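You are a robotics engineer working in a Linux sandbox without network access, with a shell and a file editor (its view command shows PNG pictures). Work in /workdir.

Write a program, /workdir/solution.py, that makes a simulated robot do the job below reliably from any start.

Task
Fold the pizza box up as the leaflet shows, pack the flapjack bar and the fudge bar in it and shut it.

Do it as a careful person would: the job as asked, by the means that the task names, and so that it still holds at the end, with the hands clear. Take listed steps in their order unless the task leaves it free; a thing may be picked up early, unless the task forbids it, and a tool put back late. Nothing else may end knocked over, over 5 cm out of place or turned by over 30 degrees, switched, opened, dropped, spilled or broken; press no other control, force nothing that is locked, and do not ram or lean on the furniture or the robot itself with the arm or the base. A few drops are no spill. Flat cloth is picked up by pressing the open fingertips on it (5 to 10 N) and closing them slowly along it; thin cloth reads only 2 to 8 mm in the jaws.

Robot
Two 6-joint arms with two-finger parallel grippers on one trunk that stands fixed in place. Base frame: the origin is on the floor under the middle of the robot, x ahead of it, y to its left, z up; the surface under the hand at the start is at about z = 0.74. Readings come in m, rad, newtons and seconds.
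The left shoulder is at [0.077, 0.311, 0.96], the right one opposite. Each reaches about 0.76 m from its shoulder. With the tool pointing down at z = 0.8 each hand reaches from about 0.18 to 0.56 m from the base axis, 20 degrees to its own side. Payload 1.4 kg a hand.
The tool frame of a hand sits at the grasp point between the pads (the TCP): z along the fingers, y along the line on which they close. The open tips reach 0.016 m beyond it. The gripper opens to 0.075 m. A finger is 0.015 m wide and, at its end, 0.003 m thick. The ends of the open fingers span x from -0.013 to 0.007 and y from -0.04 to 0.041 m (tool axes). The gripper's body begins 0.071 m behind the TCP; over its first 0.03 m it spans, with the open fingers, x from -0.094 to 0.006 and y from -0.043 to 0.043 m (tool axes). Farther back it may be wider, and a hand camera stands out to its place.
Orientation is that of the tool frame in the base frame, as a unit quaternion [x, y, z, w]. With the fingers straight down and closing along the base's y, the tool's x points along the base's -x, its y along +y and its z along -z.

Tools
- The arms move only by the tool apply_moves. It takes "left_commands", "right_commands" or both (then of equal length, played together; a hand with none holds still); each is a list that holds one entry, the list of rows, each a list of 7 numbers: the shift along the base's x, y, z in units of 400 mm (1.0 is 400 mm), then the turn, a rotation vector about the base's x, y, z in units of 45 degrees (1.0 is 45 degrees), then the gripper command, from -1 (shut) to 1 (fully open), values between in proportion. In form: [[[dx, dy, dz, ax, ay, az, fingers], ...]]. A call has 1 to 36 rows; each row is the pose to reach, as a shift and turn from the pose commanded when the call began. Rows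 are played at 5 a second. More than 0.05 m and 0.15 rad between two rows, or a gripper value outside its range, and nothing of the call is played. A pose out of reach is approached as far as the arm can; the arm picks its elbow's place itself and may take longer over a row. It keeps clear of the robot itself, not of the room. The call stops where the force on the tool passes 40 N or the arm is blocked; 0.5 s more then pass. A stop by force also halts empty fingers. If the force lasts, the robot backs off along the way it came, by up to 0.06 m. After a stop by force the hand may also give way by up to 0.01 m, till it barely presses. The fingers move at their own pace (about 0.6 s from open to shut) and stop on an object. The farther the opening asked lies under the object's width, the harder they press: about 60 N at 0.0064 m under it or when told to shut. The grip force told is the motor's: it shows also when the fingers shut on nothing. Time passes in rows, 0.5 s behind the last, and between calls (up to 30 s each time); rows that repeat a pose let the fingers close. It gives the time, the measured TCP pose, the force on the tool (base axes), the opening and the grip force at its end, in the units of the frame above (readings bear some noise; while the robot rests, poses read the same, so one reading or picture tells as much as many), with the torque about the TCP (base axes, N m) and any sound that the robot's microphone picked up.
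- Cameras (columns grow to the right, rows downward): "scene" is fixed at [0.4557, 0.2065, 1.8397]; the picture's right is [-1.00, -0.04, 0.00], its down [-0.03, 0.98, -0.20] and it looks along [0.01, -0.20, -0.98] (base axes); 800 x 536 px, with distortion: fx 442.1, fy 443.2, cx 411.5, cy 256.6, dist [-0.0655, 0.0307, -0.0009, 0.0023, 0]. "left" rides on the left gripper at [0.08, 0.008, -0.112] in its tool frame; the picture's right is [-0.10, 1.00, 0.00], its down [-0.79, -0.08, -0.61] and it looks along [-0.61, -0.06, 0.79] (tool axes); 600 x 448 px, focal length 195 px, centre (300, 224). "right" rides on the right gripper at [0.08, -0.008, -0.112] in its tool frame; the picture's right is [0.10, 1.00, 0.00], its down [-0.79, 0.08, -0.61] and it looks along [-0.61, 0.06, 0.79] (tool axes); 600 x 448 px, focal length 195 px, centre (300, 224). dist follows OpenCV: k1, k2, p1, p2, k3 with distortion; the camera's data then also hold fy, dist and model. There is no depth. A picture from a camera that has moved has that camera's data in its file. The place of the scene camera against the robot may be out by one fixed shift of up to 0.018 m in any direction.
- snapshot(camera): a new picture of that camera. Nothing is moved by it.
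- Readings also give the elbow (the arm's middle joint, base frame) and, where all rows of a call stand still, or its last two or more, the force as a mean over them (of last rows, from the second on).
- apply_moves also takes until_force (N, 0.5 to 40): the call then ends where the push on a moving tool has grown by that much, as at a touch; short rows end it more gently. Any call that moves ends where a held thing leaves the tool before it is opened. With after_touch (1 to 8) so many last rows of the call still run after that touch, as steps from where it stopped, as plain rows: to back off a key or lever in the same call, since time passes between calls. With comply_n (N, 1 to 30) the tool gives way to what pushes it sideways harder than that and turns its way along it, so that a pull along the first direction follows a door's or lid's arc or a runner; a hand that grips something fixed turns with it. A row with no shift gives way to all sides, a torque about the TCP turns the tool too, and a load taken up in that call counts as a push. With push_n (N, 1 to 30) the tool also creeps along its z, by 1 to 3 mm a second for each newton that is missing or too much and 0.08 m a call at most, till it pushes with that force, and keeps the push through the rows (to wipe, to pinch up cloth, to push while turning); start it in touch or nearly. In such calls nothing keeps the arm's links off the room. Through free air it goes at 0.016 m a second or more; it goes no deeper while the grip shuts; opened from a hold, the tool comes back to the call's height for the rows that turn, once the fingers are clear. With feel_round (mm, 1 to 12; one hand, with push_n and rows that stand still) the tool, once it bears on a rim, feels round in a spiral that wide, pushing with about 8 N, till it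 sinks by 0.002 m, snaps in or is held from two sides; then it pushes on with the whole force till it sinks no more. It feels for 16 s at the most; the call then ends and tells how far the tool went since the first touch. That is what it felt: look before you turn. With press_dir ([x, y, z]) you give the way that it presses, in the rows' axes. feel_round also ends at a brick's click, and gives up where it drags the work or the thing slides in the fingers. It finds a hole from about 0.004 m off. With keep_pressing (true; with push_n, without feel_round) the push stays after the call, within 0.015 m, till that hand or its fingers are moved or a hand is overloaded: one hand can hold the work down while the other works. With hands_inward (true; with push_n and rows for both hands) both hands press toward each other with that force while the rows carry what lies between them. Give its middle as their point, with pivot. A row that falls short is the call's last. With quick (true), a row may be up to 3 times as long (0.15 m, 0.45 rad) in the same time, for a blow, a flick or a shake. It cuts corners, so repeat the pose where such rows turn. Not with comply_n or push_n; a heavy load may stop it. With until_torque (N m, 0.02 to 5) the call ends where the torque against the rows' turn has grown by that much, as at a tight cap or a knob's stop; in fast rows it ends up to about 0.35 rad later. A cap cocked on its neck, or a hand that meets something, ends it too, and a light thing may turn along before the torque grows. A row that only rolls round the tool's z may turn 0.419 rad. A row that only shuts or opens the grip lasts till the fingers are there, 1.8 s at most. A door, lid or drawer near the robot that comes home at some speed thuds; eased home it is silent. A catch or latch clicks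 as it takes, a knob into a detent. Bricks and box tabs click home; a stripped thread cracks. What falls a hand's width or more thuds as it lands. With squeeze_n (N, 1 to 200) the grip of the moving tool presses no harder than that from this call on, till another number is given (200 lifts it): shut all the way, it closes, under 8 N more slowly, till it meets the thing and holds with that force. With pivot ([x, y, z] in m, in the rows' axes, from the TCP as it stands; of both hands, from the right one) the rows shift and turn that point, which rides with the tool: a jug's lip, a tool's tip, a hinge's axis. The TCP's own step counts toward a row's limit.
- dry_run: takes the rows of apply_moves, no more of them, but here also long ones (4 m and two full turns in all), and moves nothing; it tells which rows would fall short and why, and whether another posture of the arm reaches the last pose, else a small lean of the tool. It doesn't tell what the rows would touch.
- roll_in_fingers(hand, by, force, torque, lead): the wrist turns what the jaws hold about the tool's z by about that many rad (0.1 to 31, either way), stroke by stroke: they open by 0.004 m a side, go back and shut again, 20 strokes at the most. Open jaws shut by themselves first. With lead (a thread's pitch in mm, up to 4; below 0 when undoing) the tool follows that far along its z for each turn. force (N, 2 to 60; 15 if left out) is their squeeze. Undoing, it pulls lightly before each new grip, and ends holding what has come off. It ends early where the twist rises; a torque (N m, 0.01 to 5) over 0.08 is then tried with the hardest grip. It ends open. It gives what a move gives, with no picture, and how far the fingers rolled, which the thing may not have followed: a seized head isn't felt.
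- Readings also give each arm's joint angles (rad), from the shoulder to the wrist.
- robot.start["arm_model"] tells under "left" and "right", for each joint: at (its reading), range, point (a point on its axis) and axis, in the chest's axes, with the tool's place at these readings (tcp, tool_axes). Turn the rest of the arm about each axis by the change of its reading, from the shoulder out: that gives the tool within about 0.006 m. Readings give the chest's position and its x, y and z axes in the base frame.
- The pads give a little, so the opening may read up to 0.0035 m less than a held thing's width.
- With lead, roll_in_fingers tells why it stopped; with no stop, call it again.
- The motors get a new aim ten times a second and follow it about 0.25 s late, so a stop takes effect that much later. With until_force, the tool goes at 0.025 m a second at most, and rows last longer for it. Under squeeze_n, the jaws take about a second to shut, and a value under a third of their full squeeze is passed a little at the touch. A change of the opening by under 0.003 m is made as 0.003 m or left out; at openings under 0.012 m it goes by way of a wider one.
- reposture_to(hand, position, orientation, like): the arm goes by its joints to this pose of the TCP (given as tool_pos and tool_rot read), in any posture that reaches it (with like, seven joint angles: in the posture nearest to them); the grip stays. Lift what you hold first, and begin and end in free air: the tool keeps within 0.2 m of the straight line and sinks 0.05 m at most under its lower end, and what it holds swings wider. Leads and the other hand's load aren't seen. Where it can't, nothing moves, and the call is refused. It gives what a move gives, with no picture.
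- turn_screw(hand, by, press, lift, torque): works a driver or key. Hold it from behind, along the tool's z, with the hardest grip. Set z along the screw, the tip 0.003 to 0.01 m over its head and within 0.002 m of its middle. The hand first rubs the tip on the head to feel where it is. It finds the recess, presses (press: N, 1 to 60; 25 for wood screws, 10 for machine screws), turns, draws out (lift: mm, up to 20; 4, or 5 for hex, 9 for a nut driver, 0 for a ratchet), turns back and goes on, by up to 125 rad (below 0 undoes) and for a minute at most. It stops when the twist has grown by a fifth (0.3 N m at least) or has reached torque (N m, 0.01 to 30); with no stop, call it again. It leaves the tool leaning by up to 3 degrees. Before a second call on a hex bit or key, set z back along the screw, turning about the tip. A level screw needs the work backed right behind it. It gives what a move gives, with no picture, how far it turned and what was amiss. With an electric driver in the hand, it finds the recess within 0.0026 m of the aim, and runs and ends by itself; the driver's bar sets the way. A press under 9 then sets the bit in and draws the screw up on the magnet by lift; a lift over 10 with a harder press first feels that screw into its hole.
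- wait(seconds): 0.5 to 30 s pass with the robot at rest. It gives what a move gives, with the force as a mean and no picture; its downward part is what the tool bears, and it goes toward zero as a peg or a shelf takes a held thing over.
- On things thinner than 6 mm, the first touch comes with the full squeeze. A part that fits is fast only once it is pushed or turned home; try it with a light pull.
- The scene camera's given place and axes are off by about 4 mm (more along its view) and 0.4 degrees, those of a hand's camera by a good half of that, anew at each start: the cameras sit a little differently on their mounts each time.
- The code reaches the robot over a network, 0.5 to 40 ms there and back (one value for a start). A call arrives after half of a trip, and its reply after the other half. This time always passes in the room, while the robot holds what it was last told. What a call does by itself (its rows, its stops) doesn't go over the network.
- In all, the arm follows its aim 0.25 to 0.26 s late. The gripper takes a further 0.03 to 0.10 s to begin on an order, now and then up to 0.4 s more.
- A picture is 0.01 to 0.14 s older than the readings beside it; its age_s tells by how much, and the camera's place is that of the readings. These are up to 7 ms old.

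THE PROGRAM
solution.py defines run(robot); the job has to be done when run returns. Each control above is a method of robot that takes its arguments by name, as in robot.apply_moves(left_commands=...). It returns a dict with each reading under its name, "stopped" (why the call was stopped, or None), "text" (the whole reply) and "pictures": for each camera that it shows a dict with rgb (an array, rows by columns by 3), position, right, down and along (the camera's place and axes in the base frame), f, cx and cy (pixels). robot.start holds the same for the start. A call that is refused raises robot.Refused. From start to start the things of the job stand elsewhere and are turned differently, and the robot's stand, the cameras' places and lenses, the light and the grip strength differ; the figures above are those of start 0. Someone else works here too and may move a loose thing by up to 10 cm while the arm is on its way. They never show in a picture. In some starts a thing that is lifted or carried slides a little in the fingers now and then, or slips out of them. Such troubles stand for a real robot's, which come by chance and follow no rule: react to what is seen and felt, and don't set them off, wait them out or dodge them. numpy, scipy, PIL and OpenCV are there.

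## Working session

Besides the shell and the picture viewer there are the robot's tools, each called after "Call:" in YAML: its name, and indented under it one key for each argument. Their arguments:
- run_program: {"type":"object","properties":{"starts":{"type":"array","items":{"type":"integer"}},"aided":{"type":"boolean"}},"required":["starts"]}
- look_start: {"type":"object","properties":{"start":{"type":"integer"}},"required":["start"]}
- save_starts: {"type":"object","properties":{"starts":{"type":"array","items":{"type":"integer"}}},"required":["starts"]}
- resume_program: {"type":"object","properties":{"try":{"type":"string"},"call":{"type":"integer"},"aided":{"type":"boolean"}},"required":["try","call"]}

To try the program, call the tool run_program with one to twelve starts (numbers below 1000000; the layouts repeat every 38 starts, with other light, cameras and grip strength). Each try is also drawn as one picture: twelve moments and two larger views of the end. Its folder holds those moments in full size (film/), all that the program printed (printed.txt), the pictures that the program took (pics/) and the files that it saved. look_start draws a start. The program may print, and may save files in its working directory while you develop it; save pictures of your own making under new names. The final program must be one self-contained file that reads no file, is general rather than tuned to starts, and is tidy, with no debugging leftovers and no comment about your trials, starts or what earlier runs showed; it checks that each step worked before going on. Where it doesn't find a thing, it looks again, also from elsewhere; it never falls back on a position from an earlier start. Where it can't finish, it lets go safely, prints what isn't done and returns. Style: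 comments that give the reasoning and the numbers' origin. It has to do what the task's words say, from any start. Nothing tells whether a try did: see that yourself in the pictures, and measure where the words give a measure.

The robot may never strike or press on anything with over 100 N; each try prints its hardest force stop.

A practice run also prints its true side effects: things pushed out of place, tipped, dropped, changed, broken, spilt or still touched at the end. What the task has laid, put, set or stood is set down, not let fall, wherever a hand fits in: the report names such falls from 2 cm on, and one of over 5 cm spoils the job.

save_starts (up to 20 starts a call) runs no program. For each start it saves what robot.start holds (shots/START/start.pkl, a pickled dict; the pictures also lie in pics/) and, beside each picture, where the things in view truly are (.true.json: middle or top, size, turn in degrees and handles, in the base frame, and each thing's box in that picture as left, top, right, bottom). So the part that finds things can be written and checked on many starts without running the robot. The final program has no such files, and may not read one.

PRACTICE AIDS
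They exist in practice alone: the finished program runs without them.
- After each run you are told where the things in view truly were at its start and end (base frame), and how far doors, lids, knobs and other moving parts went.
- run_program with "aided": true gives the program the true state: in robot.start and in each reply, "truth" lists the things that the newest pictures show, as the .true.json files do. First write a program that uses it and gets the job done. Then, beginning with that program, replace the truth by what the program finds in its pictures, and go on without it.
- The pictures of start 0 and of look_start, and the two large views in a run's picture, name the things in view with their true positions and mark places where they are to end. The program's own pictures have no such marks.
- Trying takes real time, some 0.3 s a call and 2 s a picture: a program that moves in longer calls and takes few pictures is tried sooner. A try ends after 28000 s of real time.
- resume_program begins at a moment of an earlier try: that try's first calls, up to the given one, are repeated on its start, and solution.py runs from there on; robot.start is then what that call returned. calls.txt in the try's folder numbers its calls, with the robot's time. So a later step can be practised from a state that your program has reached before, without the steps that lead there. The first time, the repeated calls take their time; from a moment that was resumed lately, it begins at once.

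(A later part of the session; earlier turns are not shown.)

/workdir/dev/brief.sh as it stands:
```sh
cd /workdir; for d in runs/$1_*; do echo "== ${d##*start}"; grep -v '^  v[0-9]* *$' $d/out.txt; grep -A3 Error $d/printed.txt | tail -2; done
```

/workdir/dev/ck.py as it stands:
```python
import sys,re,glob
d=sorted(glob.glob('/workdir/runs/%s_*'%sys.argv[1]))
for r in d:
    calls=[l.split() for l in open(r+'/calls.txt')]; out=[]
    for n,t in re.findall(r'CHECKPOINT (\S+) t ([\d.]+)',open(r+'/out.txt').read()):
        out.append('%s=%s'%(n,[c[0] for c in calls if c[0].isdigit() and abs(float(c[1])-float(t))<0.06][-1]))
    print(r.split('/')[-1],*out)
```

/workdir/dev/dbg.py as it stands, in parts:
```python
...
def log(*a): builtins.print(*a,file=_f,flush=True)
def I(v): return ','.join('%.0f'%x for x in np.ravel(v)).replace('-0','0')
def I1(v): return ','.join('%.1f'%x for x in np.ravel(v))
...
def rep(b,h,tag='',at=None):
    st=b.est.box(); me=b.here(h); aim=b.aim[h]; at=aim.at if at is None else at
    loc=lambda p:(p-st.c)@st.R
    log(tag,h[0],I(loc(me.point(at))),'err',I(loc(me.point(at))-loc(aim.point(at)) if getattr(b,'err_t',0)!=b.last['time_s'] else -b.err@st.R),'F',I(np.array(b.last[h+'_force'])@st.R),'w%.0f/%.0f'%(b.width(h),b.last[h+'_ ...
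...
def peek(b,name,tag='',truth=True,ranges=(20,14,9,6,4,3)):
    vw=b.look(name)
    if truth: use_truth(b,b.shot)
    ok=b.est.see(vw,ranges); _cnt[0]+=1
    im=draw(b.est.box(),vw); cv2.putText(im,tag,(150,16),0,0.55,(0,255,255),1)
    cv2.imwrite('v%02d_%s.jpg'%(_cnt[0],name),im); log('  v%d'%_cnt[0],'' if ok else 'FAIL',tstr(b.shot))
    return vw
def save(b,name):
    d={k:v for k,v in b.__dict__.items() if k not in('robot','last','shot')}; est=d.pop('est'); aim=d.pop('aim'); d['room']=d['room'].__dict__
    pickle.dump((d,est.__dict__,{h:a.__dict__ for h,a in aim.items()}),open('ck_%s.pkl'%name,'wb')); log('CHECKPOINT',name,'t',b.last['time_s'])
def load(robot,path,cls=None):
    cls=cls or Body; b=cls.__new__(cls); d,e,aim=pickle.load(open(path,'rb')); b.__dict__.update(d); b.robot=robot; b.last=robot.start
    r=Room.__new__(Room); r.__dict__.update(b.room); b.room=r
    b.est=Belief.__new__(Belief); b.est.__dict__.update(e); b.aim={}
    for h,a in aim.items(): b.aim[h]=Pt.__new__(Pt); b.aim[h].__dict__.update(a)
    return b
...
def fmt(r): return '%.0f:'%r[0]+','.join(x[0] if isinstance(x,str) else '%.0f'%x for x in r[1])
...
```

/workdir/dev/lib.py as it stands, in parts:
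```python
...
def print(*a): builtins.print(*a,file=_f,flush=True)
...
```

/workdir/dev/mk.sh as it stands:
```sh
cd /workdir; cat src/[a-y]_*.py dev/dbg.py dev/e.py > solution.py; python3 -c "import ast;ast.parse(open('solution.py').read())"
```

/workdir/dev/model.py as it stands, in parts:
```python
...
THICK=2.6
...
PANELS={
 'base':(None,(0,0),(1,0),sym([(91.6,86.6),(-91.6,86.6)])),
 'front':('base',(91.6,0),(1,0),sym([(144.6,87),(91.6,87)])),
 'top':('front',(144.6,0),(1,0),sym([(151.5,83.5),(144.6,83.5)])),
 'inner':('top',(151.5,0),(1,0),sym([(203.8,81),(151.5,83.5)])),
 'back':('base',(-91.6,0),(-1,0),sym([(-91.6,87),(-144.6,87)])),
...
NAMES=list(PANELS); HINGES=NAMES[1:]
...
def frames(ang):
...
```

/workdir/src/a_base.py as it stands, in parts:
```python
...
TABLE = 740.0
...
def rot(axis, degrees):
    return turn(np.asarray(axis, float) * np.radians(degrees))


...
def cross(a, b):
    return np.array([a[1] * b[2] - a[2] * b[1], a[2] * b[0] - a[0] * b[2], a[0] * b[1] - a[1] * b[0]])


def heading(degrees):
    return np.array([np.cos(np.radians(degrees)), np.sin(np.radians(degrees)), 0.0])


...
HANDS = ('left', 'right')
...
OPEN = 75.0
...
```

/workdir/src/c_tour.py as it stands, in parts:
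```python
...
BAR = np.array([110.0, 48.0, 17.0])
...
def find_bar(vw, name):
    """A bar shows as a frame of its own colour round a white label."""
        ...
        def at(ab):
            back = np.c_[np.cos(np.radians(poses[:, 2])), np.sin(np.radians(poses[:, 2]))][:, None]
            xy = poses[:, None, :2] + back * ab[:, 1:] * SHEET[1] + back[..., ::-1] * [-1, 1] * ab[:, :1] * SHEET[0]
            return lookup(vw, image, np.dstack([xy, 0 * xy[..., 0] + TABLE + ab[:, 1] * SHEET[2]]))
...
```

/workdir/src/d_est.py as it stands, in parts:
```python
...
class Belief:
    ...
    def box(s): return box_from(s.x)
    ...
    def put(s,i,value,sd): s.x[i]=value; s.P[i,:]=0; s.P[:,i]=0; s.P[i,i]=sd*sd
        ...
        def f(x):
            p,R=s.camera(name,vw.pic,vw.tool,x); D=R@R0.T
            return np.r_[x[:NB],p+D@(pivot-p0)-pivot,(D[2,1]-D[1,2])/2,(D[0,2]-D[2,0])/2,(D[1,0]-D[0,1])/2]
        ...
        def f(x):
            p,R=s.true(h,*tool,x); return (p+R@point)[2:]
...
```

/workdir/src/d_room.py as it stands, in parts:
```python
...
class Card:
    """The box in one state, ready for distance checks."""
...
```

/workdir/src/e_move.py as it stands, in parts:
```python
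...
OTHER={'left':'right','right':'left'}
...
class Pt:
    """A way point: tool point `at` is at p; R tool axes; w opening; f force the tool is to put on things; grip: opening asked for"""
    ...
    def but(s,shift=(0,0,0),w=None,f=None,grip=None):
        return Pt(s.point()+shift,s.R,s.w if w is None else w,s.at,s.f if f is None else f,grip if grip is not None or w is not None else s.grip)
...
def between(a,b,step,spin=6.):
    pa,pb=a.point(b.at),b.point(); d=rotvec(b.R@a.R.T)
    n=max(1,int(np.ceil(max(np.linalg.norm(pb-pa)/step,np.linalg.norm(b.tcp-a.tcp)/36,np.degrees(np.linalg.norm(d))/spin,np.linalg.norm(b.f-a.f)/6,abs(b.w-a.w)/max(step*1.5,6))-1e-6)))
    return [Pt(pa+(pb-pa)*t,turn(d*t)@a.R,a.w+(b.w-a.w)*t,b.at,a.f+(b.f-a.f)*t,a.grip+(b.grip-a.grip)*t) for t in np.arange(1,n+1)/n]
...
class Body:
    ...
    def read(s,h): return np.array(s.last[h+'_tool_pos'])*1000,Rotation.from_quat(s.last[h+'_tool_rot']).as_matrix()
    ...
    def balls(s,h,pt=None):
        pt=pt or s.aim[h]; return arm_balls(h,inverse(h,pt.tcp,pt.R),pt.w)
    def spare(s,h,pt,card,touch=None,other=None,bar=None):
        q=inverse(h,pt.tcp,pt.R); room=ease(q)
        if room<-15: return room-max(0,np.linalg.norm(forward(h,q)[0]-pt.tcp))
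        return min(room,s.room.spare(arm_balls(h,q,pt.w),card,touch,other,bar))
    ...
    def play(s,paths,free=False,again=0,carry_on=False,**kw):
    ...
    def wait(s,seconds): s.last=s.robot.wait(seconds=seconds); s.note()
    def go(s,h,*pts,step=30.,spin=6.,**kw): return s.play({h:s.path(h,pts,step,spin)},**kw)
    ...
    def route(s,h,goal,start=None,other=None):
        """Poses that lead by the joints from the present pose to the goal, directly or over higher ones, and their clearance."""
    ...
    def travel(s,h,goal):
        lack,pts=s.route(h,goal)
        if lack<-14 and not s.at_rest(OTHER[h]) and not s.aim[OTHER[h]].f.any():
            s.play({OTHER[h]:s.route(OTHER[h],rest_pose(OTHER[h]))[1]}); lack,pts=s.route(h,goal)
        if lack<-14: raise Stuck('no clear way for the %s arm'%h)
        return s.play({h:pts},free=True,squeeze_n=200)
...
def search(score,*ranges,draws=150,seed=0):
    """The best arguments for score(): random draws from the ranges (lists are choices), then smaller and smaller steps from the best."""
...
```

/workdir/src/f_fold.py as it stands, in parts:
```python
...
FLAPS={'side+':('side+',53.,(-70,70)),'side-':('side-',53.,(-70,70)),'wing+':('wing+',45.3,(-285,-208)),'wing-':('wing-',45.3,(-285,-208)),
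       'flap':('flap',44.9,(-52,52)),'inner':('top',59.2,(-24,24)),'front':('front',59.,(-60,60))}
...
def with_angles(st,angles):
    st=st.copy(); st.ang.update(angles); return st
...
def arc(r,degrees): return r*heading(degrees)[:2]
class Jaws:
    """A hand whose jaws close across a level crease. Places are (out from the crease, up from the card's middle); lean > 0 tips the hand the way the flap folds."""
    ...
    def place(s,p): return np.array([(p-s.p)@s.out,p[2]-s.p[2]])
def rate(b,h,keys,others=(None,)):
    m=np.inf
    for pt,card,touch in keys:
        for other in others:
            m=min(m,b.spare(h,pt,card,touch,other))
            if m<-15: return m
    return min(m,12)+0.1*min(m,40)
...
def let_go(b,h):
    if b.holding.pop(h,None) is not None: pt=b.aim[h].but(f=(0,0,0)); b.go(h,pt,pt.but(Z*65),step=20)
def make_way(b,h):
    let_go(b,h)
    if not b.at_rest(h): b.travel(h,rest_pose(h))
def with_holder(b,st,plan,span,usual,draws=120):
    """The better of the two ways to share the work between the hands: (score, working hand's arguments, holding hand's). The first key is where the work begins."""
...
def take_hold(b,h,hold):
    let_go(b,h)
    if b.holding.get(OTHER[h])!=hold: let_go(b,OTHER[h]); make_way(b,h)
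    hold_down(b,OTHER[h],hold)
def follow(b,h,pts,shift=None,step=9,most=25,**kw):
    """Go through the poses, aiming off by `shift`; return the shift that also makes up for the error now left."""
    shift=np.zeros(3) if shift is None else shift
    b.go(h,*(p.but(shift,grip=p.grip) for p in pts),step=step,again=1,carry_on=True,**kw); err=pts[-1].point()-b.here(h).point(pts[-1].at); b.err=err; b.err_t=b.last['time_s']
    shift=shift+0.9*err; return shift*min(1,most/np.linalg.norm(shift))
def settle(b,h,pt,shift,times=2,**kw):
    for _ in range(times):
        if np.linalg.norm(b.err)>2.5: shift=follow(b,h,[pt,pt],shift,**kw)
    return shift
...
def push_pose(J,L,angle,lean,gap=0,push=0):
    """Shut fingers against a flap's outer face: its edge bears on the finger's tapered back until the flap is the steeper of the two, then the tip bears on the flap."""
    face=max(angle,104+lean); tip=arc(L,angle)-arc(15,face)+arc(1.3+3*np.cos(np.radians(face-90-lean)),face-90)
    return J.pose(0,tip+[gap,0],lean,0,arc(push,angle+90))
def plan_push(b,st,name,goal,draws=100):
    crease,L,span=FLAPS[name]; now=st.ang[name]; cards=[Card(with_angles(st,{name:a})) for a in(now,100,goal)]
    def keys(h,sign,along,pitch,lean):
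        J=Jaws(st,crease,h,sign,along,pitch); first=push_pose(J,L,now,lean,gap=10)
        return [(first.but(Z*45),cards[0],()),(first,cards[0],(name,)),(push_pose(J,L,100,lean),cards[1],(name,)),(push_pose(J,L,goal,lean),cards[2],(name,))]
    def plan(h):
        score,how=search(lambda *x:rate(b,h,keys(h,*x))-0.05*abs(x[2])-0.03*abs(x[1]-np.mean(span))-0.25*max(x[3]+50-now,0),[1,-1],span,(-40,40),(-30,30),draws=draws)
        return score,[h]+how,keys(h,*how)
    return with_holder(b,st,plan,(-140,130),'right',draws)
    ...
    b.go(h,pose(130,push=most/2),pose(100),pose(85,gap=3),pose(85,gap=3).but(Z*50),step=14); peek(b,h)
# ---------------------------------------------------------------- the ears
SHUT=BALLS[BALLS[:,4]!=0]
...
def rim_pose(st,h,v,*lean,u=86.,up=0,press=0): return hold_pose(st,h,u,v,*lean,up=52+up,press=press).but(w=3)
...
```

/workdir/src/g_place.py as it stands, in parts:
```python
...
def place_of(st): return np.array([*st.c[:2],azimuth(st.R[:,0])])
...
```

```bash
cd /workdir && cat src/c_see.py src/c_tour.py
```

```text
ANC=np.zeros((len(NAMES),len(HINGES)))
for _i,_n in enumerate(NAMES):
    while PANELS[_n][0]: ANC[_i,HINGES.index(_n)]=1; _n=PANELS[_n][0]
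def bil(im,q):
    return cv2.remap(im,q[...,0].astype(np.float32),q[...,1].astype(np.float32),cv2.INTER_LINEAR,borderMode=cv2.BORDER_REPLICATE)
class View:
    def __init__(s,pic,hue=25.):
        s.pic=pic; p,s.R=cam_of(pic); s.p=p*1000
        im=cv2.GaussianBlur(pic['rgb'].astype(np.float32),(0,0),0.7)+4
        a=np.log(im[...,0]/im[...,1]); b=np.log(im[...,1]/im[...,2])
        s.h,s.sat,s.val=np.degrees(np.arctan2(a,b)),np.hypot(a,b),im.max(-1); s.sethue(hue)
        s.lum=np.log(im[...,:2].mean(-1)+6)
    def sethue(s,hue):
        s.hue=hue; d=s.h-hue
        s.card=(ramp(d,-34,-10)*ramp(-d,-27,-13)*ramp(s.sat,0.14,0.28)*ramp(s.val,45,80)).astype(np.float32)
        s.grey=(1-ramp(s.sat,0.12,0.2)*ramp(s.val,45,75)).astype(np.float32)
    def px(s,P): return pix(s.pic,(P-s.p)@s.R)
    def inside(s,q,m=2):
        H,W=s.card.shape; return (q[...,0]>m)&(q[...,0]<W-1-m)&(q[...,1]>m)&(q[...,1]<H-1-m)
class State:
    def __init__(s,c,R,ang=None): s.c=np.array(c,float); s.R=np.array(R); s.ang={n:0. for n in HINGES}; s.ang.update(ang or {})
    def copy(s): return State(s.c,s.R,s.ang)
    def frames(s): return {n:(s.R@R,s.c+s.R@t) for n,(R,t) in frames(s.ang).items()}
def outline(st,vw,F=None):
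    "edge samples that show in this view"
    F=F or st.frames(); idx=SAMP[:,0].astype(int)
    Rs=np.array([F[n][0] for n in NAMES])[idx]; ts=np.array([F[n][1] for n in NAMES])[idx]
    P=ts+Rs[:,:,0]*SAMP[:,1:2]+Rs[:,:,1]*SAMP[:,2:3]; Tn=Rs[:,:,0]*SAMP[:,3:4]+Rs[:,:,1]*SAMP[:,4:5]
    N=Rs[:,:,2]; O=np.cross(Tn,N); D=P-vw.p; dist=np.linalg.norm(D,axis=1)
    M=np.cross(Tn,D); M/=np.linalg.norm(M,axis=1)[:,None]+1e-9; M*=np.where((M*O).sum(1)<0,-1,1)[:,None]
    ok=(D@vw.R[:,2]>0.25*dist)&vw.inside(vw.px(P))
    P,Tn,N,O,D,dist,M,idx=(x[ok] for x in(P,Tn,N,O,D,dist,M,idx))
    H=hits(F,vw.p,D-0.6*O); H[idx,np.arange(len(idx))]=np.inf
    ok=H.min(0)>1-4/dist
    E=P+N*np.sign((N*M).sum(1))[:,None]*THICK/2
    gap=np.maximum(3.5,3*dist/vw.pic['f'])
    Hb=hits(F,vw.p,E+M*gap[:,None]-vw.p); behind=Hb.min(0); bi=Hb.argmin(0)
    Nb=np.array([F[n][0][:,2] for n in NAMES])[bi]
    sil=~np.isfinite(behind)
    ok&=sil|(abs((Nb*N).sum(1))<0.9)|((behind-1)*dist>25)
    E,Tn,M,idx,sil=(x[ok] for x in(E,Tn,M,idx,sil))
    q=vw.px(E); t=vw.px(E+Tn*0.5)-q; tl=np.linalg.norm(t,axis=1); t/=tl[:,None]+1e-9
    n=np.c_[t[:,1],-t[:,0]]; n*=np.sign(((vw.px(E+M*0.5)-q)*n).sum(1))[:,None]
    return E,q,t,n,idx,sil,tl*2
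def _ridges(step=6.):
    out=[]
    def add(panel,a,b,flat):
        a,b=np.array(a,float),np.array(b,float); L=np.linalg.norm(b-a); k=max(1,int(L/step))
        for s in (np.arange(k)+0.5)/k: out.append((NAMES.index(panel),*(a+(b-a)*s),*((b-a)/L),flat))
    for s,n in((1,'+'),(-1,'-')):
        add('base',(85.6,32*s),(85.6,62*s),('front',))
        add('base',(-85,86.6*s),(85,86.6*s),('side'+n,)); add('lid',(-305,82*s),(-155,82*s),('wing'+n,))
        add('front',(95,88.3*s),(142,88.3*s),('front','side'+n,'fear'+n)); add('back',(-95,88.3*s),(-142,88.3*s),('back','side'+n,'bear'+n))
        add('side'+n,(88.2,92*s),(88.2,134*s),('fear'+n,)); add('side'+n,(-88.2,92*s),(-88.2,134*s),('bear'+n,))
    add('base',(-91.6,-82),(-91.6,82),('back',)); add('back',(-144.6,-78),(-144.6,78),('lid',)); add('lid',(-317.6,-73),(-317.6,73),('flap',))
    return np.array([o[:5] for o in out]),np.array([[n in o[5] for n in HINGES] for o in out])
RIDGE,RFLAT=_ridges()
def creases(st,vw,F):
    ok=~(RFLAT&(abs(np.array([st.ang[n] for n in HINGES]))>8)).any(1); S=RIDGE[ok]; idx=S[:,0].astype(int)
    Rs=np.array([F[n][0] for n in NAMES])[idx]; ts=np.array([F[n][1] for n in NAMES])[idx]
    P=ts+Rs[:,:,0]*S[:,1:2]+Rs[:,:,1]*S[:,2:3]+Rs[:,:,2]*THICK/2; Tn=Rs[:,:,0]*S[:,3:4]+Rs[:,:,1]*S[:,4:5]
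    D=P-vw.p; dist=np.linalg.norm(D,axis=1)
    ok=(D@vw.R[:,2]>0.25*dist)&vw.inside(vw.px(P))&(-(D*Rs[:,:,2]).sum(1)>0.3*dist)&(dist<1.6*vw.pic['f'])
    ok[ok]=hits(F,vw.p,D[ok]).min(0)>0.999
    P,Tn,idx=P[ok],Tn[ok],idx[ok]
    q=vw.px(P); t=vw.px(P+Tn*0.5)-q; tl=np.linalg.norm(t,axis=1); t/=tl[:,None]+1e-9
    return P,q,t,np.c_[t[:,1],-t[:,0]],idx,np.zeros(len(q),bool),tl*2
def match_crease(vw,q,t,n,rng):
    s=np.arange(-rng-5,rng+6.); Q=q[:,None,None]+n[:,None,None]*s[None,:,None,None]+t[:,None,None]*np.arange(-4,5,2.)[None,None,:,None]
    Q=Q.reshape(len(q),-1,2); get=lambda im:bil(im,Q).reshape(len(q),len(s),5).mean(2)
    C,L=get(vw.card),get(vw.lum); sh=lambda A,k:A[:,5+k:A.shape[1]-5+k]
    mid=(sh(L,-1)+2*sh(L,0)+sh(L,1))/4; a,b=(sh(L,-5)+sh(L,-4))/2-mid,(sh(L,5)+sh(L,4))/2-mid
    r=(a+b)/2*np.minimum(sh(C,-5),sh(C,5)); ss=s[5:-5]
    k=np.clip(r.argmax(1),1,len(ss)-2); i=np.arange(len(q)); both=np.minimum(a,b)[i,k]
    a,b,c=r[i,k-1],r[i,k],r[i,k+1]; den=a-2*b+c
    d=ss[k]+np.clip(np.where(den<-1e-6,0.5*(a-c)/np.minimum(den,-1e-6),0),-1,1)
    return d,(b>0.035)&(both>0.02)&(b>=a)&(b>=c)&vw.inside(q+n*d[:,None],6)
def measure(st,vw,F,rng):
    E,q,t,n,idx,sil,ppm=outline(st,vw,F)
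    if len(q)<3: return None
    A=[E,q,n,idx,sil,ppm,*match(vw,q,t,n,sil,rng)]
    if rng<=12:
        E,q,t,n,idx,sil,ppm=creases(st,vw,F)
        if len(q): A=[np.concatenate(x) for x in zip(A,[E,q,n,idx,sil,ppm,*match_crease(vw,q,t,n,rng)])]
    return A
def match(vw,q,t,n,sil,rng):
    s=np.arange(-rng-3,rng+4.); Q=q[:,None,None]+n[:,None,None]*s[None,:,None,None]+t[:,None,None]*np.array([-1.5,0,1.5])[None,None,:,None]
    Q=Q.reshape(len(q),-1,2); get=lambda im:bil(im,Q).reshape(len(q),len(s),3).mean(2)
    C,L,G=get(vw.card),get(vw.lum),get(vw.grey)
    sh=lambda A,k:A[:,3+k:A.shape[1]-3+k]
    step=(sh(C,-3)+2*sh(C,-2)+3*sh(C,-1)-3*sh(C,1)-2*sh(C,2)-sh(C,3))/6
    step*=1-np.maximum(sh(G,2),sh(G,3))*0.9
    inner=np.minimum(abs(sh(L,-2)+2*sh(L,-1)-2*sh(L,1)-sh(L,2))/3/0.15,3)**0.5*np.minimum(sh(C,-3),sh(C,3))*0.6
    r=np.where(sil[:,None],step,inner); ss=s[3:-3]
    k=np.clip((r*np.exp(-0.25*(ss/rng)**2)).argmax(1),1,len(ss)-2); i=np.arange(len(q))
    a,b,c=r[i,k-1],r[i,k],r[i,k+1]; den=a-2*b+c
    d=ss[k]+np.clip(np.where(den<-1e-6,0.5*(a-c)/np.minimum(den,-1e-6),0),-1,1)
    good=(b>np.where(sil,0.4,0.35))&vw.inside(q+n*d[:,None],4)&(b>=a)&(b>=c)
    return d,good
NB=6+len(HINGES)
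def box_state(y): return State(y[:3],turn(y[3:6]),dict(zip(HINGES,np.degrees(y[6:NB]))))
def box_from(y): return State(y[:3],turn([y[3],y[4],0])@turn([0,0,y[5]]),dict(zip(HINGES,np.degrees(y[6:NB]))))
def fit(vw,y0,C,p0,R0,pivot,ranges,start=None):
    """y: box place, tilt and yaw, creases, camera shift and turn about the pivot; prior y0, C"""
    y=y0.copy() if start is None else start.copy(); L=np.linalg.cholesky(C+np.eye(len(y))*1e-12); A=np.eye(len(y)); share=count=miss=0
    for rng in ranges:
        st=box_from(y); dR=turn(y[NB+3:]); vw.R=dR@R0; vw.p=pivot+y[NB:NB+3]+dR@(p0-pivot)
        F=st.frames(); M=measure(st,vw,F,rng)
        if M is None: break
        E,q,n,idx,sil,ppm,d,good=M; seen=bil(vw.grey,(q+n*2)[None])[0]<0.5
        count=int((good&(abs(d)<1.5)).sum()); share=(good&(abs(d)<1.5)&sil).sum()/max((sil&seen).sum(),1)
        miss=int((sil&seen&~(good&(abs(d)<2))).sum())
        vw.hit=np.bincount(idx[good&(abs(d)<2)],minlength=len(NAMES)); vw.all=np.bincount(idx[seen],minlength=len(NAMES))
        if good.sum()<8: break
        E,q,n,idx,sil,d,ppm=(x[good] for x in(E,q,n,idx,sil,d,ppm))
        ax=np.array([F[k][0]@cross([*PANELS[k][2],0],Z) for k in HINGES]); pv=np.array([F[k][1]+F[k][0]@[*PANELS[k][1],0] for k in HINGES])
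        g=np.stack([((vw.px(E+e*0.2)-q)*n).sum(1)*5 for e in np.eye(3)],1)
        J=np.c_[g,np.cross(E-st.c,g),(np.cross(ax[None],E[:,None]-pv[None])*g[:,None]).sum(2)*ANC[idx],-g,-np.cross(E-pivot-y[NB:NB+3],g)]@L
        w=np.where(sil,1,0.4)*np.clip(ppm*5/6,0.1,1)/(1.5**2+(0.7*np.linalg.norm(g,axis=1))**2)*min(1,6/rng)
        x0=np.linalg.solve(L,y-y0); x=np.zeros(len(y))
        for c in (1.0,0.7,0.5,0.4):
            ww=w/(1+((d-J@x)/max(c*rng,1.2))**2)**2; A=J.T@(J*ww[:,None])+np.eye(len(y))
            x=np.linalg.solve(A,J.T@(ww*d)-x0)
        y=y+L@x
    dR=turn(y[NB+3:]); vw.R=dR@R0; vw.p=pivot+y[NB:NB+3]+dR@(p0-pivot)
    vw.count,vw.share=count,share; vw.score=count-0.5*miss-0.7*np.sum(np.linalg.solve(L,y-y0)**2)
    return y,L@np.linalg.inv(A)@L.T
# ---------------------------------------------------------------- finding things in the scene picture
CELL = 4.0
MAP_X, MAP_Y = np.arange(-100, 1000, CELL), np.arange(-800, 600, CELL)
BAR = np.array([110.0, 48.0, 17.0])
SHEET = np.array([420.0, 135.0, 265.0])


def band(vw, hue, half, sat):
    """How surely each pixel has this hue (degrees, in View's sense) and at least this saturation."""
    return (ramp(-abs(wrap(vw.h - hue)), -half - 6, -half + 6) * ramp(vw.sat, 0.7 * sat, 1.2 * sat) * ramp(vw.val, 35, 60)).astype(np.float32)


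def colours(vw):
    return {'table': band(vw, vw.hue - 58, 32, 0.16), 'floor': band(vw, vw.hue + 34, 15, 0.33) * (1 - ramp(vw.sat, 0.8, 1.0)).astype(np.float32),
            'flapjack': band(vw, 82, 14, 0.85), 'fudge': band(vw, -130, 22, 0.38),
            'white': ((1 - ramp(vw.sat, 0.13, 0.2)) * ramp(vw.val, 105, 140)).astype(np.float32)}


def lookup(vw, image, P):
    """The image's values at points of the room; 0 outside the picture."""
    flat = P.reshape(-1, P.shape[-2], 3)
    q = vw.px(flat)
    return (bil(image, q) * (vw.inside(q) & ((flat - vw.p) @ vw.R[:, 2] > 30))).reshape(P.shape[:-1]).astype(np.float32)


def from_above(vw, image, z=TABLE):
    x, y = np.meshgrid(MAP_X, MAP_Y, indexing='ij')
    return lookup(vw, image, np.stack([x, y, 0 * x + z], -1))


def stencil(polygons, yaw, half):
    out = np.zeros((2 * half + 1, 2 * half + 1), np.uint8)
    for P in polygons:
        q = (np.asarray(P) @ rot(Z, yaw)[:2, :2].T / CELL + half)[:, ::-1]
        cv2.fillPoly(out, [np.round(q * 16).astype(np.int32)], 1, shift=4)
    return out.astype(np.float32)


def best_place(score_at, yaws):
    best = (-np.inf,)
    for yaw in yaws:
        s = score_at(yaw)
        i, j = np.unravel_index(s.argmax(), s.shape)
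        best = max(best, (float(s[i, j]), MAP_X[i], MAP_Y[j], float(yaw)))
    return best


def correlate(image, kernel):
    return cv2.filter2D(image, -1, kernel, borderType=cv2.BORDER_CONSTANT)


def find_blank(vw):
    """Share of the flat blank that shows, and its place and heading: card inside the outline, none around it."""
    C = colours(vw)
    card, bare = from_above(vw, vw.card), from_above(vw, np.maximum(C['table'], C['floor']))

    def score(yaw):
        inner = stencil(POLY, yaw, 100)
        rim = cv2.dilate(inner, np.ones((9, 9), np.uint8)) - inner
        return (correlate(card - 2 * bare, inner) - correlate(card, rim)) / inner.sum()

    rough = best_place(score, np.arange(0, 360, 8))
    return best_place(score, rough[3] + np.arange(-6, 7, 1.5))


def rectangle(a, b):
    return [[(a / 2, b / 2), (-a / 2, b / 2), (-a / 2, -b / 2), (a / 2, -b / 2)]]


def find_bar(vw, name):
    """A bar shows as a frame of its own colour round a white label."""
    C = colours(vw)
    own, white = (from_above(vw, C[k], TABLE + 13) for k in (name, 'white'))

    def score(yaw):
        label, whole, wider = (stencil(rectangle(BAR[0] + a, BAR[1] + b), yaw, 20) for a, b in ((-26, -18), (0, 0), (30, 30)))
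        frame = whole - label
        return np.minimum(correlate(own, (2 * frame - label - 0.7 * (wider - whole)) / frame.sum()) / 2,
                          correlate(white, label / label.sum()) + 0.5)

    rough = best_place(score, np.arange(0, 180, 10))
    return best_place(score, rough[3] + np.arange(-8, 9, 2))


def find_edge(vw):
    """The table's near edge as (heading of its inward normal, distance from the origin): table beyond, floor before."""
    C = colours(vw)
    table, floor = from_above(vw, C['table']), from_above(vw, C['floor'])
    x, y = np.meshgrid(MAP_X, MAP_Y, indexing='ij')
    near = (np.hypot(x - 300, y) < 600)
    best = (-np.inf,)
    for az in np.arange(-90, 90, 0.5):
        n = heading(az)
        k = ((x * n[0] + y * n[1])[near] / 2 + 500).astype(int)
        a, b = (np.convolve(np.bincount(k, m[near], 1100), np.ones(20))[:1100] for m in (table, floor))
        s = np.minimum(a[20:] - a[:-20], 2 * (b[:-20] - b[20:]))
        best = max(best, (float(s.max()), float(az), (s.argmax() + 1 - 500) * 2.0))
    return best


def find_leaflet(vw):
    """Middle of the sheet's foot and the heading in which it leans back: white within its outline, none outside."""
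    C = colours(vw)
    image = cv2.GaussianBlur(C['white'] - C['table'] - 0.3 * vw.card, (0, 0), 1.0)
    a, b = np.linspace(-0.47, 0.47, 14), np.linspace(0.04, 0.96, 8)

    def outline_points(m):
        s, t = m / SHEET[0], m / 297
        return np.r_[np.c_[a, 0 * a - t], np.c_[0 * b + 0.5 + s, b], np.c_[0 * b - 0.5 - s, b]]

    def score(poses, m):
        def at(ab):
            back = np.c_[np.cos(np.radians(poses[:, 2])), np.sin(np.radians(poses[:, 2]))][:, None]
            xy = poses[:, None, :2] + back * ab[:, 1:] * SHEET[1] + back[..., ::-1] * [-1, 1] * ab[:, :1] * SHEET[0]
            return lookup(vw, image, np.dstack([xy, 0 * xy[..., 0] + TABLE + ab[:, 1] * SHEET[2]]))
        return (at(outline_points(-m)) - at(outline_points(m))).mean(1) + 0.5 * at(outline_points(-60)).mean(1)

    def grid(*ranges):
        return np.stack(np.meshgrid(*ranges), -1).reshape(-1, 3)

    poses = grid(np.arange(250, 900, 25.), np.arange(-650, 400, 25.), np.arange(-100, 60, 8.))
    found = []
    for pose in poses[np.argsort(-score(poses, 25))[:12]]:
        for step, m in ((6, 12), (2, 5)):
            r = np.arange(-3, 4.) * step
            near = pose + grid(r, r, r / 4)
            s = score(near, m)
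            pose = near[s.argmax()]
        found.append((float(s.max()), *pose))
    return max(found)
```

```bash
cd /workdir && python3 - <<'E'
s=open('src/f_fold.py').read()
i=s.index("def plan_push(b,st,name,goal,draws=100):"); j=s.index("# ---------------------------------------------------------------- the ears")
s=s[:i]+'''def plan_push(b,st,name,goal,usual,draws=100):
    crease,L,span=FLAPS[name]; now=st.ang[name]; cards=[Card(with_angles(st,{name:a})) for a in(now,min(goal,100),goal)]
    def keys(h,sign,along,pitch,lean):
        J=Jaws(st,crease,h,sign,along,pitch); first=push_pose(J,L,now,lean,gap=10)
        return [(first.but(Z*45),cards[0],()),(first,cards[0],(name,)),(push_pose(J,L,min(goal,100),lean),cards[1],(name,)),(push_pose(J,L,goal,lean),cards[2],(name,'lid'))]
    def plan(h):
        score,how=search(lambda *x:rate(b,h,keys(h,*x))-0.05*abs(x[2])-0.03*abs(x[1]-np.mean(span))-0.08*abs(x[3]+8)-0.25*max(x[3]+50-now,0),[1,-1],span,(-40,40),(-30,30),draws=draws)
        return score,[h]+how,keys(h,*how)
    return with_holder(b,st,plan,{'s':(-140,130),'w':(-190,-105),'f':(-200,-20)}[name[0]],usual,draws)
def push_over(b,name,goal,force=0,seconds=5,usual='right'):
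    r=plan_push(b,b.est.box(),name,goal,usual); log('push',name,fmt(r),'hold',I(r[2] or 0)); _,(*how,lean),hold=r; h=how[0]; crease,L,_=FLAPS[name]; take_hold(b,h,hold)
    st=b.est.box(); b.travel(h,push_pose(Jaws(st,crease,*how),L,st.ang[name],lean,gap=10).but(Z*45)); peek(b,h)
    st=b.est.box(); J=Jaws(st,crease,*how); now=st.ang[name]; pose=lambda a,**k:push_pose(J,L+3,a,lean,**k); most=4.; free=min(goal,130)
    shift=follow(b,h,[pose(now,gap=10)],step=14)
    rows=[pose(a,push=most*min(0.3+(a-now)/70,1)) for a in np.linspace(now,free,int((free-now)/10)+2)]
    shift=follow(b,h,rows,shift*0.7,most=12); rep(b,h,'pushed')
    if goal>free:
        rows=[pose(a,push=most) for a in np.linspace(free,goal,4)[1:]]
        if force: b.go(h,*(pt.but(shift*[1,1,0],f=(-0.3*J.out-Z)*force*k/3) for k,pt in enumerate(rows,1)),step=6,again=1)
        else: shift=follow(b,h,rows,shift*0.7,step=6,most=12); settle(b,h,rows[-1],shift,most=14)
    else: settle(b,h,rows[-1],shift,most=14)
    rep(b,h,'settled')
    if seconds: b.wait(seconds); rep(b,h,'held')
    b.go(h,*[pose(a,push=most*(a-100)/60) for a in(130,105) if a<goal],pose(85,gap=3),pose(85,gap=3).but(Z*50),step=14); peek(b,h)
'''+s[j:]
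open('src/f_fold.py','w').write(s)
E
cat > src/h_lid.py <<'E'
# ---------------------------------------------------------------- the back wall and the lid
def raised(total): return {'back':min(total,90),'lid':max(total-90,0)}
def wing_pose(st,total,goal,name,h,sign,reach,first,last,w=24,out=0):
    """The jaws astride a standing wing. They close along the back crease, so the wing may pivot between the pads as the lid rises."""
    F,t=with_angles(st,{**raised(total),name:90}).frames()[name]; p=t+F@[-144.6-reach,np.sign(PANELS[name][1][1])*(82+28),0]
    y=st.R[:,1]*sign; R=rot(st.R[:,1],first+(last-first)*total/goal)@np.array([cross(y,-Z),y,-Z]).T
    return Pt(p-R[:,2]*out,R,w,(-3,0,4))
def plan_raise(b,st,goal,draws=100):
    stages=(0,goal/2,goal); cards=[Card(with_angles(st,raised(a))) for a in stages]
    def keys(name,*how):
        return [(wing_pose(st,0,goal,name,*how,w=36,out=50),cards[0],()),*((wing_pose(st,a,goal,name,*how),c,(name,)) for a,c in zip(stages,cards)),(wing_pose(st,goal*0.6,goal,name,*how,w=36,out=45),Card(with_angles(st,raised(goal*0.6))),())]
    def plan(h):
        score,(name,*how)=search(lambda name,*x:rate(b,h,keys(name,h,*x))-0.03*abs(x[3]-x[2]-goal),['wing+','wing-'],[1,-1],(75,125),(-35,15),(goal-65,goal-30),draws=draws)
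        return score,[h,name]+how,keys(name,h,*how)
    return with_holder(b,st,plan,(-45,60),'right',draws)
def raise_lid(b,goal=95):
    r=plan_raise(b,b.est.box(),goal); log('raise',fmt(r),r[1][1],I(r[2] or 0)); _,(h,name,*how),hold=r; take_hold(b,h,hold)
    pose=lambda a,**k:wing_pose(st,a,goal,name,h,*how,**k)
    st=b.est.box(); b.travel(h,pose(0,w=36,out=50)); peek(b,h); st=b.est.box()
    b.go(h,pose(0,w=36,out=50),pose(0,w=28),step=14,free=True); shut=pose(0,w=0)
    b.play({h:between(pose(0,w=28),shut,4)+[shut]*3},squeeze_n=8); rep(b,h,'grasp')
    b.go(h,*(pose(a,w=0) for a in np.linspace(0,goal,20)[1:]),step=16,again=1); rep(b,h,'up'); b.wait(5); rep(b,h,'held')
    b.go(h,*(pose(a,w=0) for a in np.linspace(goal,goal*0.6,8)[1:]),step=16); rep(b,h,'back')
    b.go(h,pose(goal*0.6,w=30),pose(goal*0.6,w=36,out=45),step=14,squeeze_n=200); peek(b,h)
def lid_pose(J,total,first,last,gap=0,push=0,back=0):
    """Shut fingers behind the lid, 25 mm from its front edge."""
    lean=np.interp(total,[70,150],[first,last]); face=max(total,104+lean)
    tip=arc(53,min(total,90))+arc(173,total)-arc(25,face)+arc(1.3+3*np.cos(np.radians(face-90-lean)),face-90)
    return J.pose(0,tip+[gap+back,0],lean,0,arc(push,total+90))
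def plan_shut(b,st,draws=100):
    now=st.ang['back']+st.ang['lid']; stages=(now,95,120,145,180); cards=[Card(st)]+[Card(with_angles(st,raised(a))) for a in stages[1:]]
    def keys(h,sign,along,pitch,*lean):
        J=Jaws(st,'back',h,sign,along,pitch); first=lid_pose(J,now,*lean,gap=20)
        return [(first.but(Z*45),cards[0],()),(first,cards[0],('lid','flap'))]+[(lid_pose(J,a,*lean),c,NAMES) for a,c in zip(stages[1:],cards[1:])]
    best=(-np.inf,None,None)
    for h in('right','left'):
        score,how=search(lambda *x:rate(b,h,keys(h,*x))-0.04*abs(x[1])-0.03*abs(x[2])-0.04*abs(x[4]),[1,-1],(-50,50),(-45,45),(-45,5),(-35,25),draws=draws); K=keys(h,*how)[:-1]; g=OTHER[h]; others=[b.balls(h,k[0]) for k in K]
        def steady(*x):
            pt=rim_pose(st,g,*x,u=89); touch=('front','top','inner','fear+','fear-')
            m=rate(b,g,[(pt,cards[3],touch)],others[2:])
            return (m if m<-15 else min(m,rate(b,g,[(pt,cards[0],touch),(pt.but(Z*35),cards[3],())])))-0.03*np.hypot(*x[1:3])
        held=search(steady,(-68,68),(-15,38),(-38,38),(-100,100),draws=2*draws)
        best=max(best,(min(score,held[0]+3)-3*(h=='left'),[h]+how,held[1]),key=lambda f:f[0])
        if best[0]>5: break
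    return best
def shut_lid(b):
    r=plan_shut(b,b.est.box()); log('shut',fmt(r),I(r[2])); _,(h,*how,first,last),hold=r; g=OTHER[h]
    for k in HANDS: let_go(b,k)
    make_way(b,h); b.travel(g,rim_pose(b.est.box(),g,*hold,u=89,up=35)); peek(b,g); st=b.est.box()
    over=rim_pose(st,g,*hold,u=88.5,up=7); shift=settle(b,g,over,follow(b,g,[over],step=14,most=10),most=10)*[1,1,0]
    pt=rim_pose(st,g,*hold,u=88.5,press=10).but(shift); b.go(g,pt,pt,pt); rep(b,g,'rim')
    J=Jaws(st,'back',h,*how); now=st.ang['back']+st.ang['lid']; pose=lambda a,**k:lid_pose(J,a,first,last,**k)
    b.travel(h,pose(now,gap=20).but(Z*45)); peek(b,h); st=b.est.box(); J=Jaws(st,'back',h,*how); now=st.ang['back']+st.ang['lid']
    shift=follow(b,h,[pose(now,gap=20)],step=14)
    for a in(95,120,145):
        shift=follow(b,h,[pose(t,push=1) for t in np.linspace(now,a,6)[1:]],shift*0.7,step=14,most=10); now=a; rep(b,h,str(a)); peek(b,h)
    b.go(g,over,over.but(st.R[:,0]*35+Z*25)); make_way(b,g); b.x=(h,how,first,last,shift); save(b,'145')
    for a in(155,163,168,173,180):
        shift=follow(b,h,[pose(t,push=1) for t in np.linspace(now,a,3)[1:]],shift*0.7,step=7,most=8); now=a; rep(b,h,str(a))
    for f in(6,14):
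        pt=pose(180,push=f); b.go(h,pt,pt,pt); rep(b,h,'f%d'%f)
    b.wait(5); peek(b,h); b.go(h,pose(180),pose(180).but(Z*15),step=5); rep(b,h,'eased'); b.go(h,pose(165),pose(140)); b.wait(3); peek(b,h)
E
cat > src/i_bars.py <<'E'
# ---------------------------------------------------------------- the bars
def bar_pose(place,floor,h,sign,along,pitch,slant,w,up=0):
    """The jaws across a bar that lies at (x, y, heading), the lower fingertip 3 mm above what it lies on."""
    a=heading(place[2]); y=cross(Z,a)*sign; R=rot(a,slant)@rot(y,pitch)@np.array([cross(y,-Z),y,-Z]).T
    low=(SHUT[:,:3]@R[2]+SHUT[:,4]*BAR[1]/2*R[2,1]-SHUT[:,3]).min(); at=np.array([-2.,0,9])
    return Pt([*(place[:2]+a[:2]*along),floor+3-low+at@R[2]+up],R,w,at)
def slot_place(st,slot,flip):
    """Slots lie 34 mm to either side of the box's middle; `slot` is that side's bearing in the box."""
    yaw=place_of(st)[2]+slot; return np.array([*(st.c+34*heading(yaw))[:2],yaw+90*flip])
def plan_bar(b,st,name,slots,draws=150):
    card=Card(st); lies=np.array(b.room.bars[name],float); floor=TABLE+THICK
    def score(h,slot,flip,*how):
        goal=slot_place(st,slot,flip); m=np.inf
        for pt,touch in((bar_pose(lies,TABLE,h,*how,OPEN),()),(bar_pose(goal,floor,h,*how,60),('base',)),(bar_pose(goal,floor,h,*how,60,up=75),()),(bar_pose(lies,TABLE,h,*how,OPEN,up=40),())):
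            m=min(m,b.spare(h,pt,card,touch,bar=name))
            if m<-15: break
        return min(m,8)-0.04*abs(how[2])-0.3*abs(how[3])-0.15*abs(how[1])
    return max((search(score,[h],list(slots),[1,-1],[1,-1],(-25,25),(-60,60),(-12,12),draws=draws) for h in HANDS),key=lambda f:f[0])
def pack_bar(b,name,slots):
    r=plan_bar(b,b.est.box(),name,slots); log(name,fmt(r)); h,slot,flip,*how=r[1]
    for g in HANDS: let_go(b,g)
    make_way(b,OTHER[h]); lies=np.array(b.room.bars[name],float); pick=lambda w,**k:bar_pose(lies,TABLE,h,*how,w,**k)
    b.travel(h,pick(OPEN,up=60)); vw=peek(b,h); log('bar',I1(find_bar(vw,name)),I(lies))
    shift=follow(b,h,[pick(OPEN,up=25)],step=14); follow(b,h,[pick(OPEN)],shift*0.8,step=10); rep(b,h,'down')
    b.go(h,pick(54),step=5); shut=pick(BAR[1]).but(grip=30); b.go(h,*[shut]*6,squeeze_n=5); rep(b,h,'grip')
    del b.room.bars[name]; st=b.est.box(); goal=slot_place(st,slot,flip); put=lambda w,**k:bar_pose(goal,TABLE+THICK,h,*how,w,**k)
    carry=lambda pt:pt.but(grip=30)
    b.go(h,carry(pick(48,up=75)),step=14); b.play({h:[carry(p) for p in b.route(h,put(48,up=75))[1]]}); rep(b,h,'over'); peek(b,h)
    goal=slot_place(b.est.box(),slot,flip); b.go(h,carry(put(48,up=75)),carry(put(48,up=12)),carry(put(48,up=-2)),carry(put(48,up=-2)),step=10); rep(b,h,'set')
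    b.go(h,put(60),put(60),put(60,up=80),step=12,squeeze_n=200); b.room.bars[name]=goal; vw=peek(b,h); log('bar',I1(find_bar(vw,name)),I(goal))
    return slot
E
cat > dev/e.py <<'E'
def run(robot):
    b=load(robot,'/workdir/runs/048_start26/ck_flap.pkl')
    push_over(b,'wing+',157); push_over(b,'flap',170); save(b,'over')
    raise_lid(b); save(b,'raised')
    slot=pack_bar(b,'flapjack',(0,90,180,270)); pack_bar(b,'fudge',[slot+180]); save(b,'packed')
    shut_lid(b)
E
sh dev/mk.sh; python3 -c "
import pickle;print(pickle.load(open('dev/layouts.pkl','rb'))[26])"
```

```text
{'box': (np.float64(404.0), np.float64(-175.0), 85.0), 'edge': (-0.5, np.float64(280.0)), 'leaf': (np.float64(698.0), np.float64(-163.0), np.float64(3.5)), 'bars': {'flapjack': (np.float64(431.0), np.float64(183.0), 121.0), 'fudge': (np.float64(575.0), np.float64(191.0), 79.0)}}
```

Call:
resume_program:
  try: "048_start26"
  call: 291
  aided: true

```text
start 26: the program ran to its end; ended at 858 s after 91 calls; force stops 1, the hardest at 40 N; side effects: none; picture: runs/049_start26/film.png
truly, at the start (base frame, m): pizza box middle [0.404, -0.175, 0.741], turned 175.0 degrees; flapjack bar middle [0.431, 0.183, 0.748], turned 121.0 degrees; pizza box inside top [0.404, -0.176, 0.743], turned 175.0 degrees; fudge bar middle [0.575, 0.191, 0.748], turned 79.0 degrees; pizza box right side middle [0.292, -0.164, 0.741], turned to -0.0 degrees (shut 90.0, open 0.0); pizza box right front ear middle [0.303, -0.047, 0.741], turned to -0.0 degrees (shut 90.0, open 0.0); pizza box right back ear middle [0.281, -0.281, 0.741], turned to 0.0 degrees (shut 90.0, open 0.0); pizza box front wall middle [0.416, -0.057, 0.741], turned to -0.0 degrees (shut 90.0, open 0.0);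 pizza box wall top middle [0.419, -0.027, 0.741], turned to -0.0 degrees (shut 90.0, open 0.0); pizza box back wall middle [0.393, -0.292, 0.741], turned to -0.0 degrees (shut 90.0, open 0.0); pizza box inner wall middle [0.421, 0.002, 0.741], turned to -0.0 degrees (shut 90.0, open 0.0); pizza box left side middle [0.517, -0.185, 0.741], turned to 0.0 degrees (shut 90.0, open 0.0); pizza box left front ear middle [0.528, -0.068, 0.741], turned to -0.0 degrees (shut 90.0, open 0.0); pizza box right lid wing middle [0.28, -0.399, 0.741], turned to 0.0 degrees (shut 90.0, open 0.0); pizza box left back ear middle [0.506, -0.302, 0.741], turned to 0.0 degrees (shut 90.0, open 0.0); pizza box lid middle [0.382, -0.405, 0.741], turned to 0.0 degrees (shut 90.0, open 0.0)
truly, at the end (base frame, m): pizza box middle [0.41, -0.122, 0.741], turned -180.0 degrees; flapjack bar middle [0.412, -0.152, 0.751], turned -179.0 degrees; pizza box inside top [0.41, -0.124, 0.743], turned -180.0 degrees; fudge bar middle [0.411, -0.084, 0.751], turned -179.0 degrees; pizza box wall top middle [0.41, -0.033, 0.795], turned to 77.2 degrees (shut 90.0, open 0.0); pizza box inner wall middle [0.41, -0.037, 0.77], turned to 101.8 degrees (shut 90.0, open 0.0); pizza box front wall middle [0.41, -0.03, 0.768], turned to 89.6 degrees (shut 90.0, open 0.0); pizza box left side middle [0.498, -0.122, 0.768], turned to 88.6 degrees (shut 90.0, open 0.0); pizza box right side middle [0.323, -0.122, 0.768], turned to 88.6 degrees (shut 90.0, open 0.0); pizza box right front ear middle [0.352, -0.034, 0.769], turned to 89.6 degrees (shut 90.0, open 0.0); pizza box left back ear middle [0.469, -0.215, 0.769], turned to 79.4 degrees (shut 90.0, open 0.0); pizza box right back ear middle [0.352,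 -0.216, 0.769], turned to 79.2 degrees (shut 90.0, open 0.0); pizza box back wall middle [0.411, -0.24, 0.747], turned to 12.9 degrees (shut 90.0, open 0.0); pizza box left lid wing middle [0.493, -0.341, 0.806], turned to 90.3 degrees (shut 90.0, open 0.0); pizza box lid middle [0.411, -0.346, 0.785], turned to 8.6 degrees (shut 90.0, open 0.0); pizza box right lid wing middle [0.329, -0.342, 0.806], turned to 89.9 degrees (shut 90.0, open 0.0)
truly, parts that move: pizza box right side turns from 90 (shut) to 0 (open) degrees: -0 at the start, -0 to 92 on the way, 88.6 at the end; pizza box right front ear turns from 90 (shut) to 0 (open) degrees: -0 at the start, -0 to 90.8 on the way, 89.6 at the end; pizza box right back ear turns from 90 (shut) to 0 (open) degrees: 0 at the start, 0 to 84.1 on the way, 79.2 at the end; pizza box front wall turns from 90 (shut) to 0 (open) degrees: -0 at the start, -0 to 90.5 on the way, 89.6 at the end; pizza box wall top turns from 90 (shut) to 0 (open) degrees: -0 at the start, -0 to 81.6 on the way, 77.2 at the end; pizza box back wall turns from 90 (shut) to 0 (open) degrees: -0 at the start, -0.2 to 37.3 on the way, 12.9 at the end; pizza box inner wall turns from 90 (shut) to 0 (open) degrees: -0 at the start, -0 to 117.8 on the way, 101.8 at the end; pizza box left side turns from 90 (shut) to 0 (open) degrees: 0 at the start, 0 to 88.8 on the way, 88.6 at the end
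```

```bash
cd /workdir && sh dev/brief.sh 049; python3 dev/ck.py 049
```

```text
== 26
push wing+ 10:r,1,-247,0,-5 hold -105,-3,31,2,88
   !! row 7 (left hand): the force on the tool passed its limit at 40  []
hold l -103,1,-4 err 2,3,-7 F 5,4,21 w0/0 | front=90 top=80 inner=99 side+=89 side-=89 fear+=90 bear+=78 bear-=78 wing+=82 wing-=90 B406,-118,89
  v1  flap=86
pushed r -246,65,30 err 1,2,0 F -1,5,2 w0/41 | wing+=124
settled r -246,54,16 err 1,2,0 F 0,4,4 w0/40 | wing+=155
held r -247,54,16 err 1,3,-2 F -1,3,3 w0/41 | 
  v2 FAIL wing+=92
push flap 10:r,-1,25,-1,-8 hold -105,-3,31,2,88
pushed r -295,26,23 err 4,1,-5 F -4,-1,0 w0/41 | flap=140
settled r -288,25,8 err -2,0,-1 F -3,-1,3 w0/41 | flap=172
held r -288,25,8 err -2,-1,-3 F -2,0,4 w0/40 | 
  v4  flap=102
CHECKPOINT over t 721.8
raise -14:r,w,1,75,-20,41 wing+ 18,37,6,-2,97
hold l 27,41,-1 err 9,4,-4 F 2,2,19 w0/0 | fear-=90
grasp r -219,82,28 err 1,0,-1 F -1,1,1 w3/11 | wing+=90
   !!  ['right OOR: row 14 (row 14: the arm would meet the other arm; short by 0.01 m and 0.052 rad)', 'the right forearm leant on something, up to 11 N']
up r -134,85,127 err -77,3,0 F -11,-1,-1 w3/10 | top=76 inner=102 back=26 lid=39 bear+=80 wing+=92 TILT5
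   !!  ['the right forearm leant on something, up to 14 N']
held r -135,86,125 err -77,4,-2 F -9,0,-3 w3/10 | back=35 lid=29 bear+=84 TILT3
   !!  ['the left forearm leant on something, up to 12 N']
back r -182,78,114 err -44,-4,-10 F 7,-7,-10 w3/10 | back=37 lid=-2 wing+=90 B410,-122,90 TILT3
  v6  back=8 lid=5 bear+=79
CHECKPOINT raised t 753.3
flapjack 6:l,180,-1,-1,0,-37,1
  v7 FAIL 
bar 0.6,432.0,180.0,122.0 431,183,121
down l 305,-21,13 err 0,1,1 F 2,0,2 w75/0 | 
grip l 307,-20,12 err 2,2,-1 F 0,-1,1 w48/3 | 
over l -28,4,86 err 6,4,-4 F 11,6,-1 w47/6 | 
set l -30,3,15 err 4,3,2 F 0,1,2 w47/7 | 
bar 0.8,416.0,-152.0,0.0 410,-155,180
fudge -1:l,360,1,-1,-0,-18,-3
  v10 FAIL 
bar 0.6,576.0,192.0,80.0 575,191,79
down l 311,-164,10 err 0,2,-2 F 0,-2,4 w75/0 | 
grip l 314,-161,10 err 3,5,-3 F 1,4,-1 w48/6 | 
over l 40,3,84 err 6,4,-7 F 2,2,-2 w48/6 | 
set l 38,1,14 err 4,2,1 F 0,0,1 w48/6 | 
bar 0.6,412.0,-84.0,0.0 410,-88,540
CHECKPOINT packed t 808.3
shut 14:r,-1,0,-4,-16,-11 28,28,-8,63
rim l 91,29,55 err 5,5,0 F 3,3,13 w3/0 | 
95 r -77,1,203 err 5,1,0 F -1,4,-2 w0/41 | back=13
120 r -20,1,185 err 1,0,1 F -1,1,0 w0/40 | 
145 r 27,4,139 err -1,4,-2 F -1,2,1 w0/41 | lid=9
CHECKPOINT 145 t 836.7
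155 r 41,1,120 err 0,1,1 F 1,-3,2 w0/41 | 
163 r 49,1,98 err -1,1,-1 F -1,-1,2 w0/40 | 
168 r 53,2,86 err 0,2,0 F -2,1,2 w0/41 | 
173 r 55,2,72 err 0,2,-1 F 0,0,2 w0/40 | 
180 r 56,2,56 err -1,1,1 F -1,0,2 w0/41 | 
f6 r 48,8,46 err -8,8,-9 F -1,1,1 w0/41 | 
f14 r 37,18,27 err -19,18,-28 F 0,1,1 w0/41 | 
eased r 56,3,67 err -1,3,-3 F -2,3,-1 w0/41 | 
049_start26 over=312 raised=325 packed=352 145=369
```

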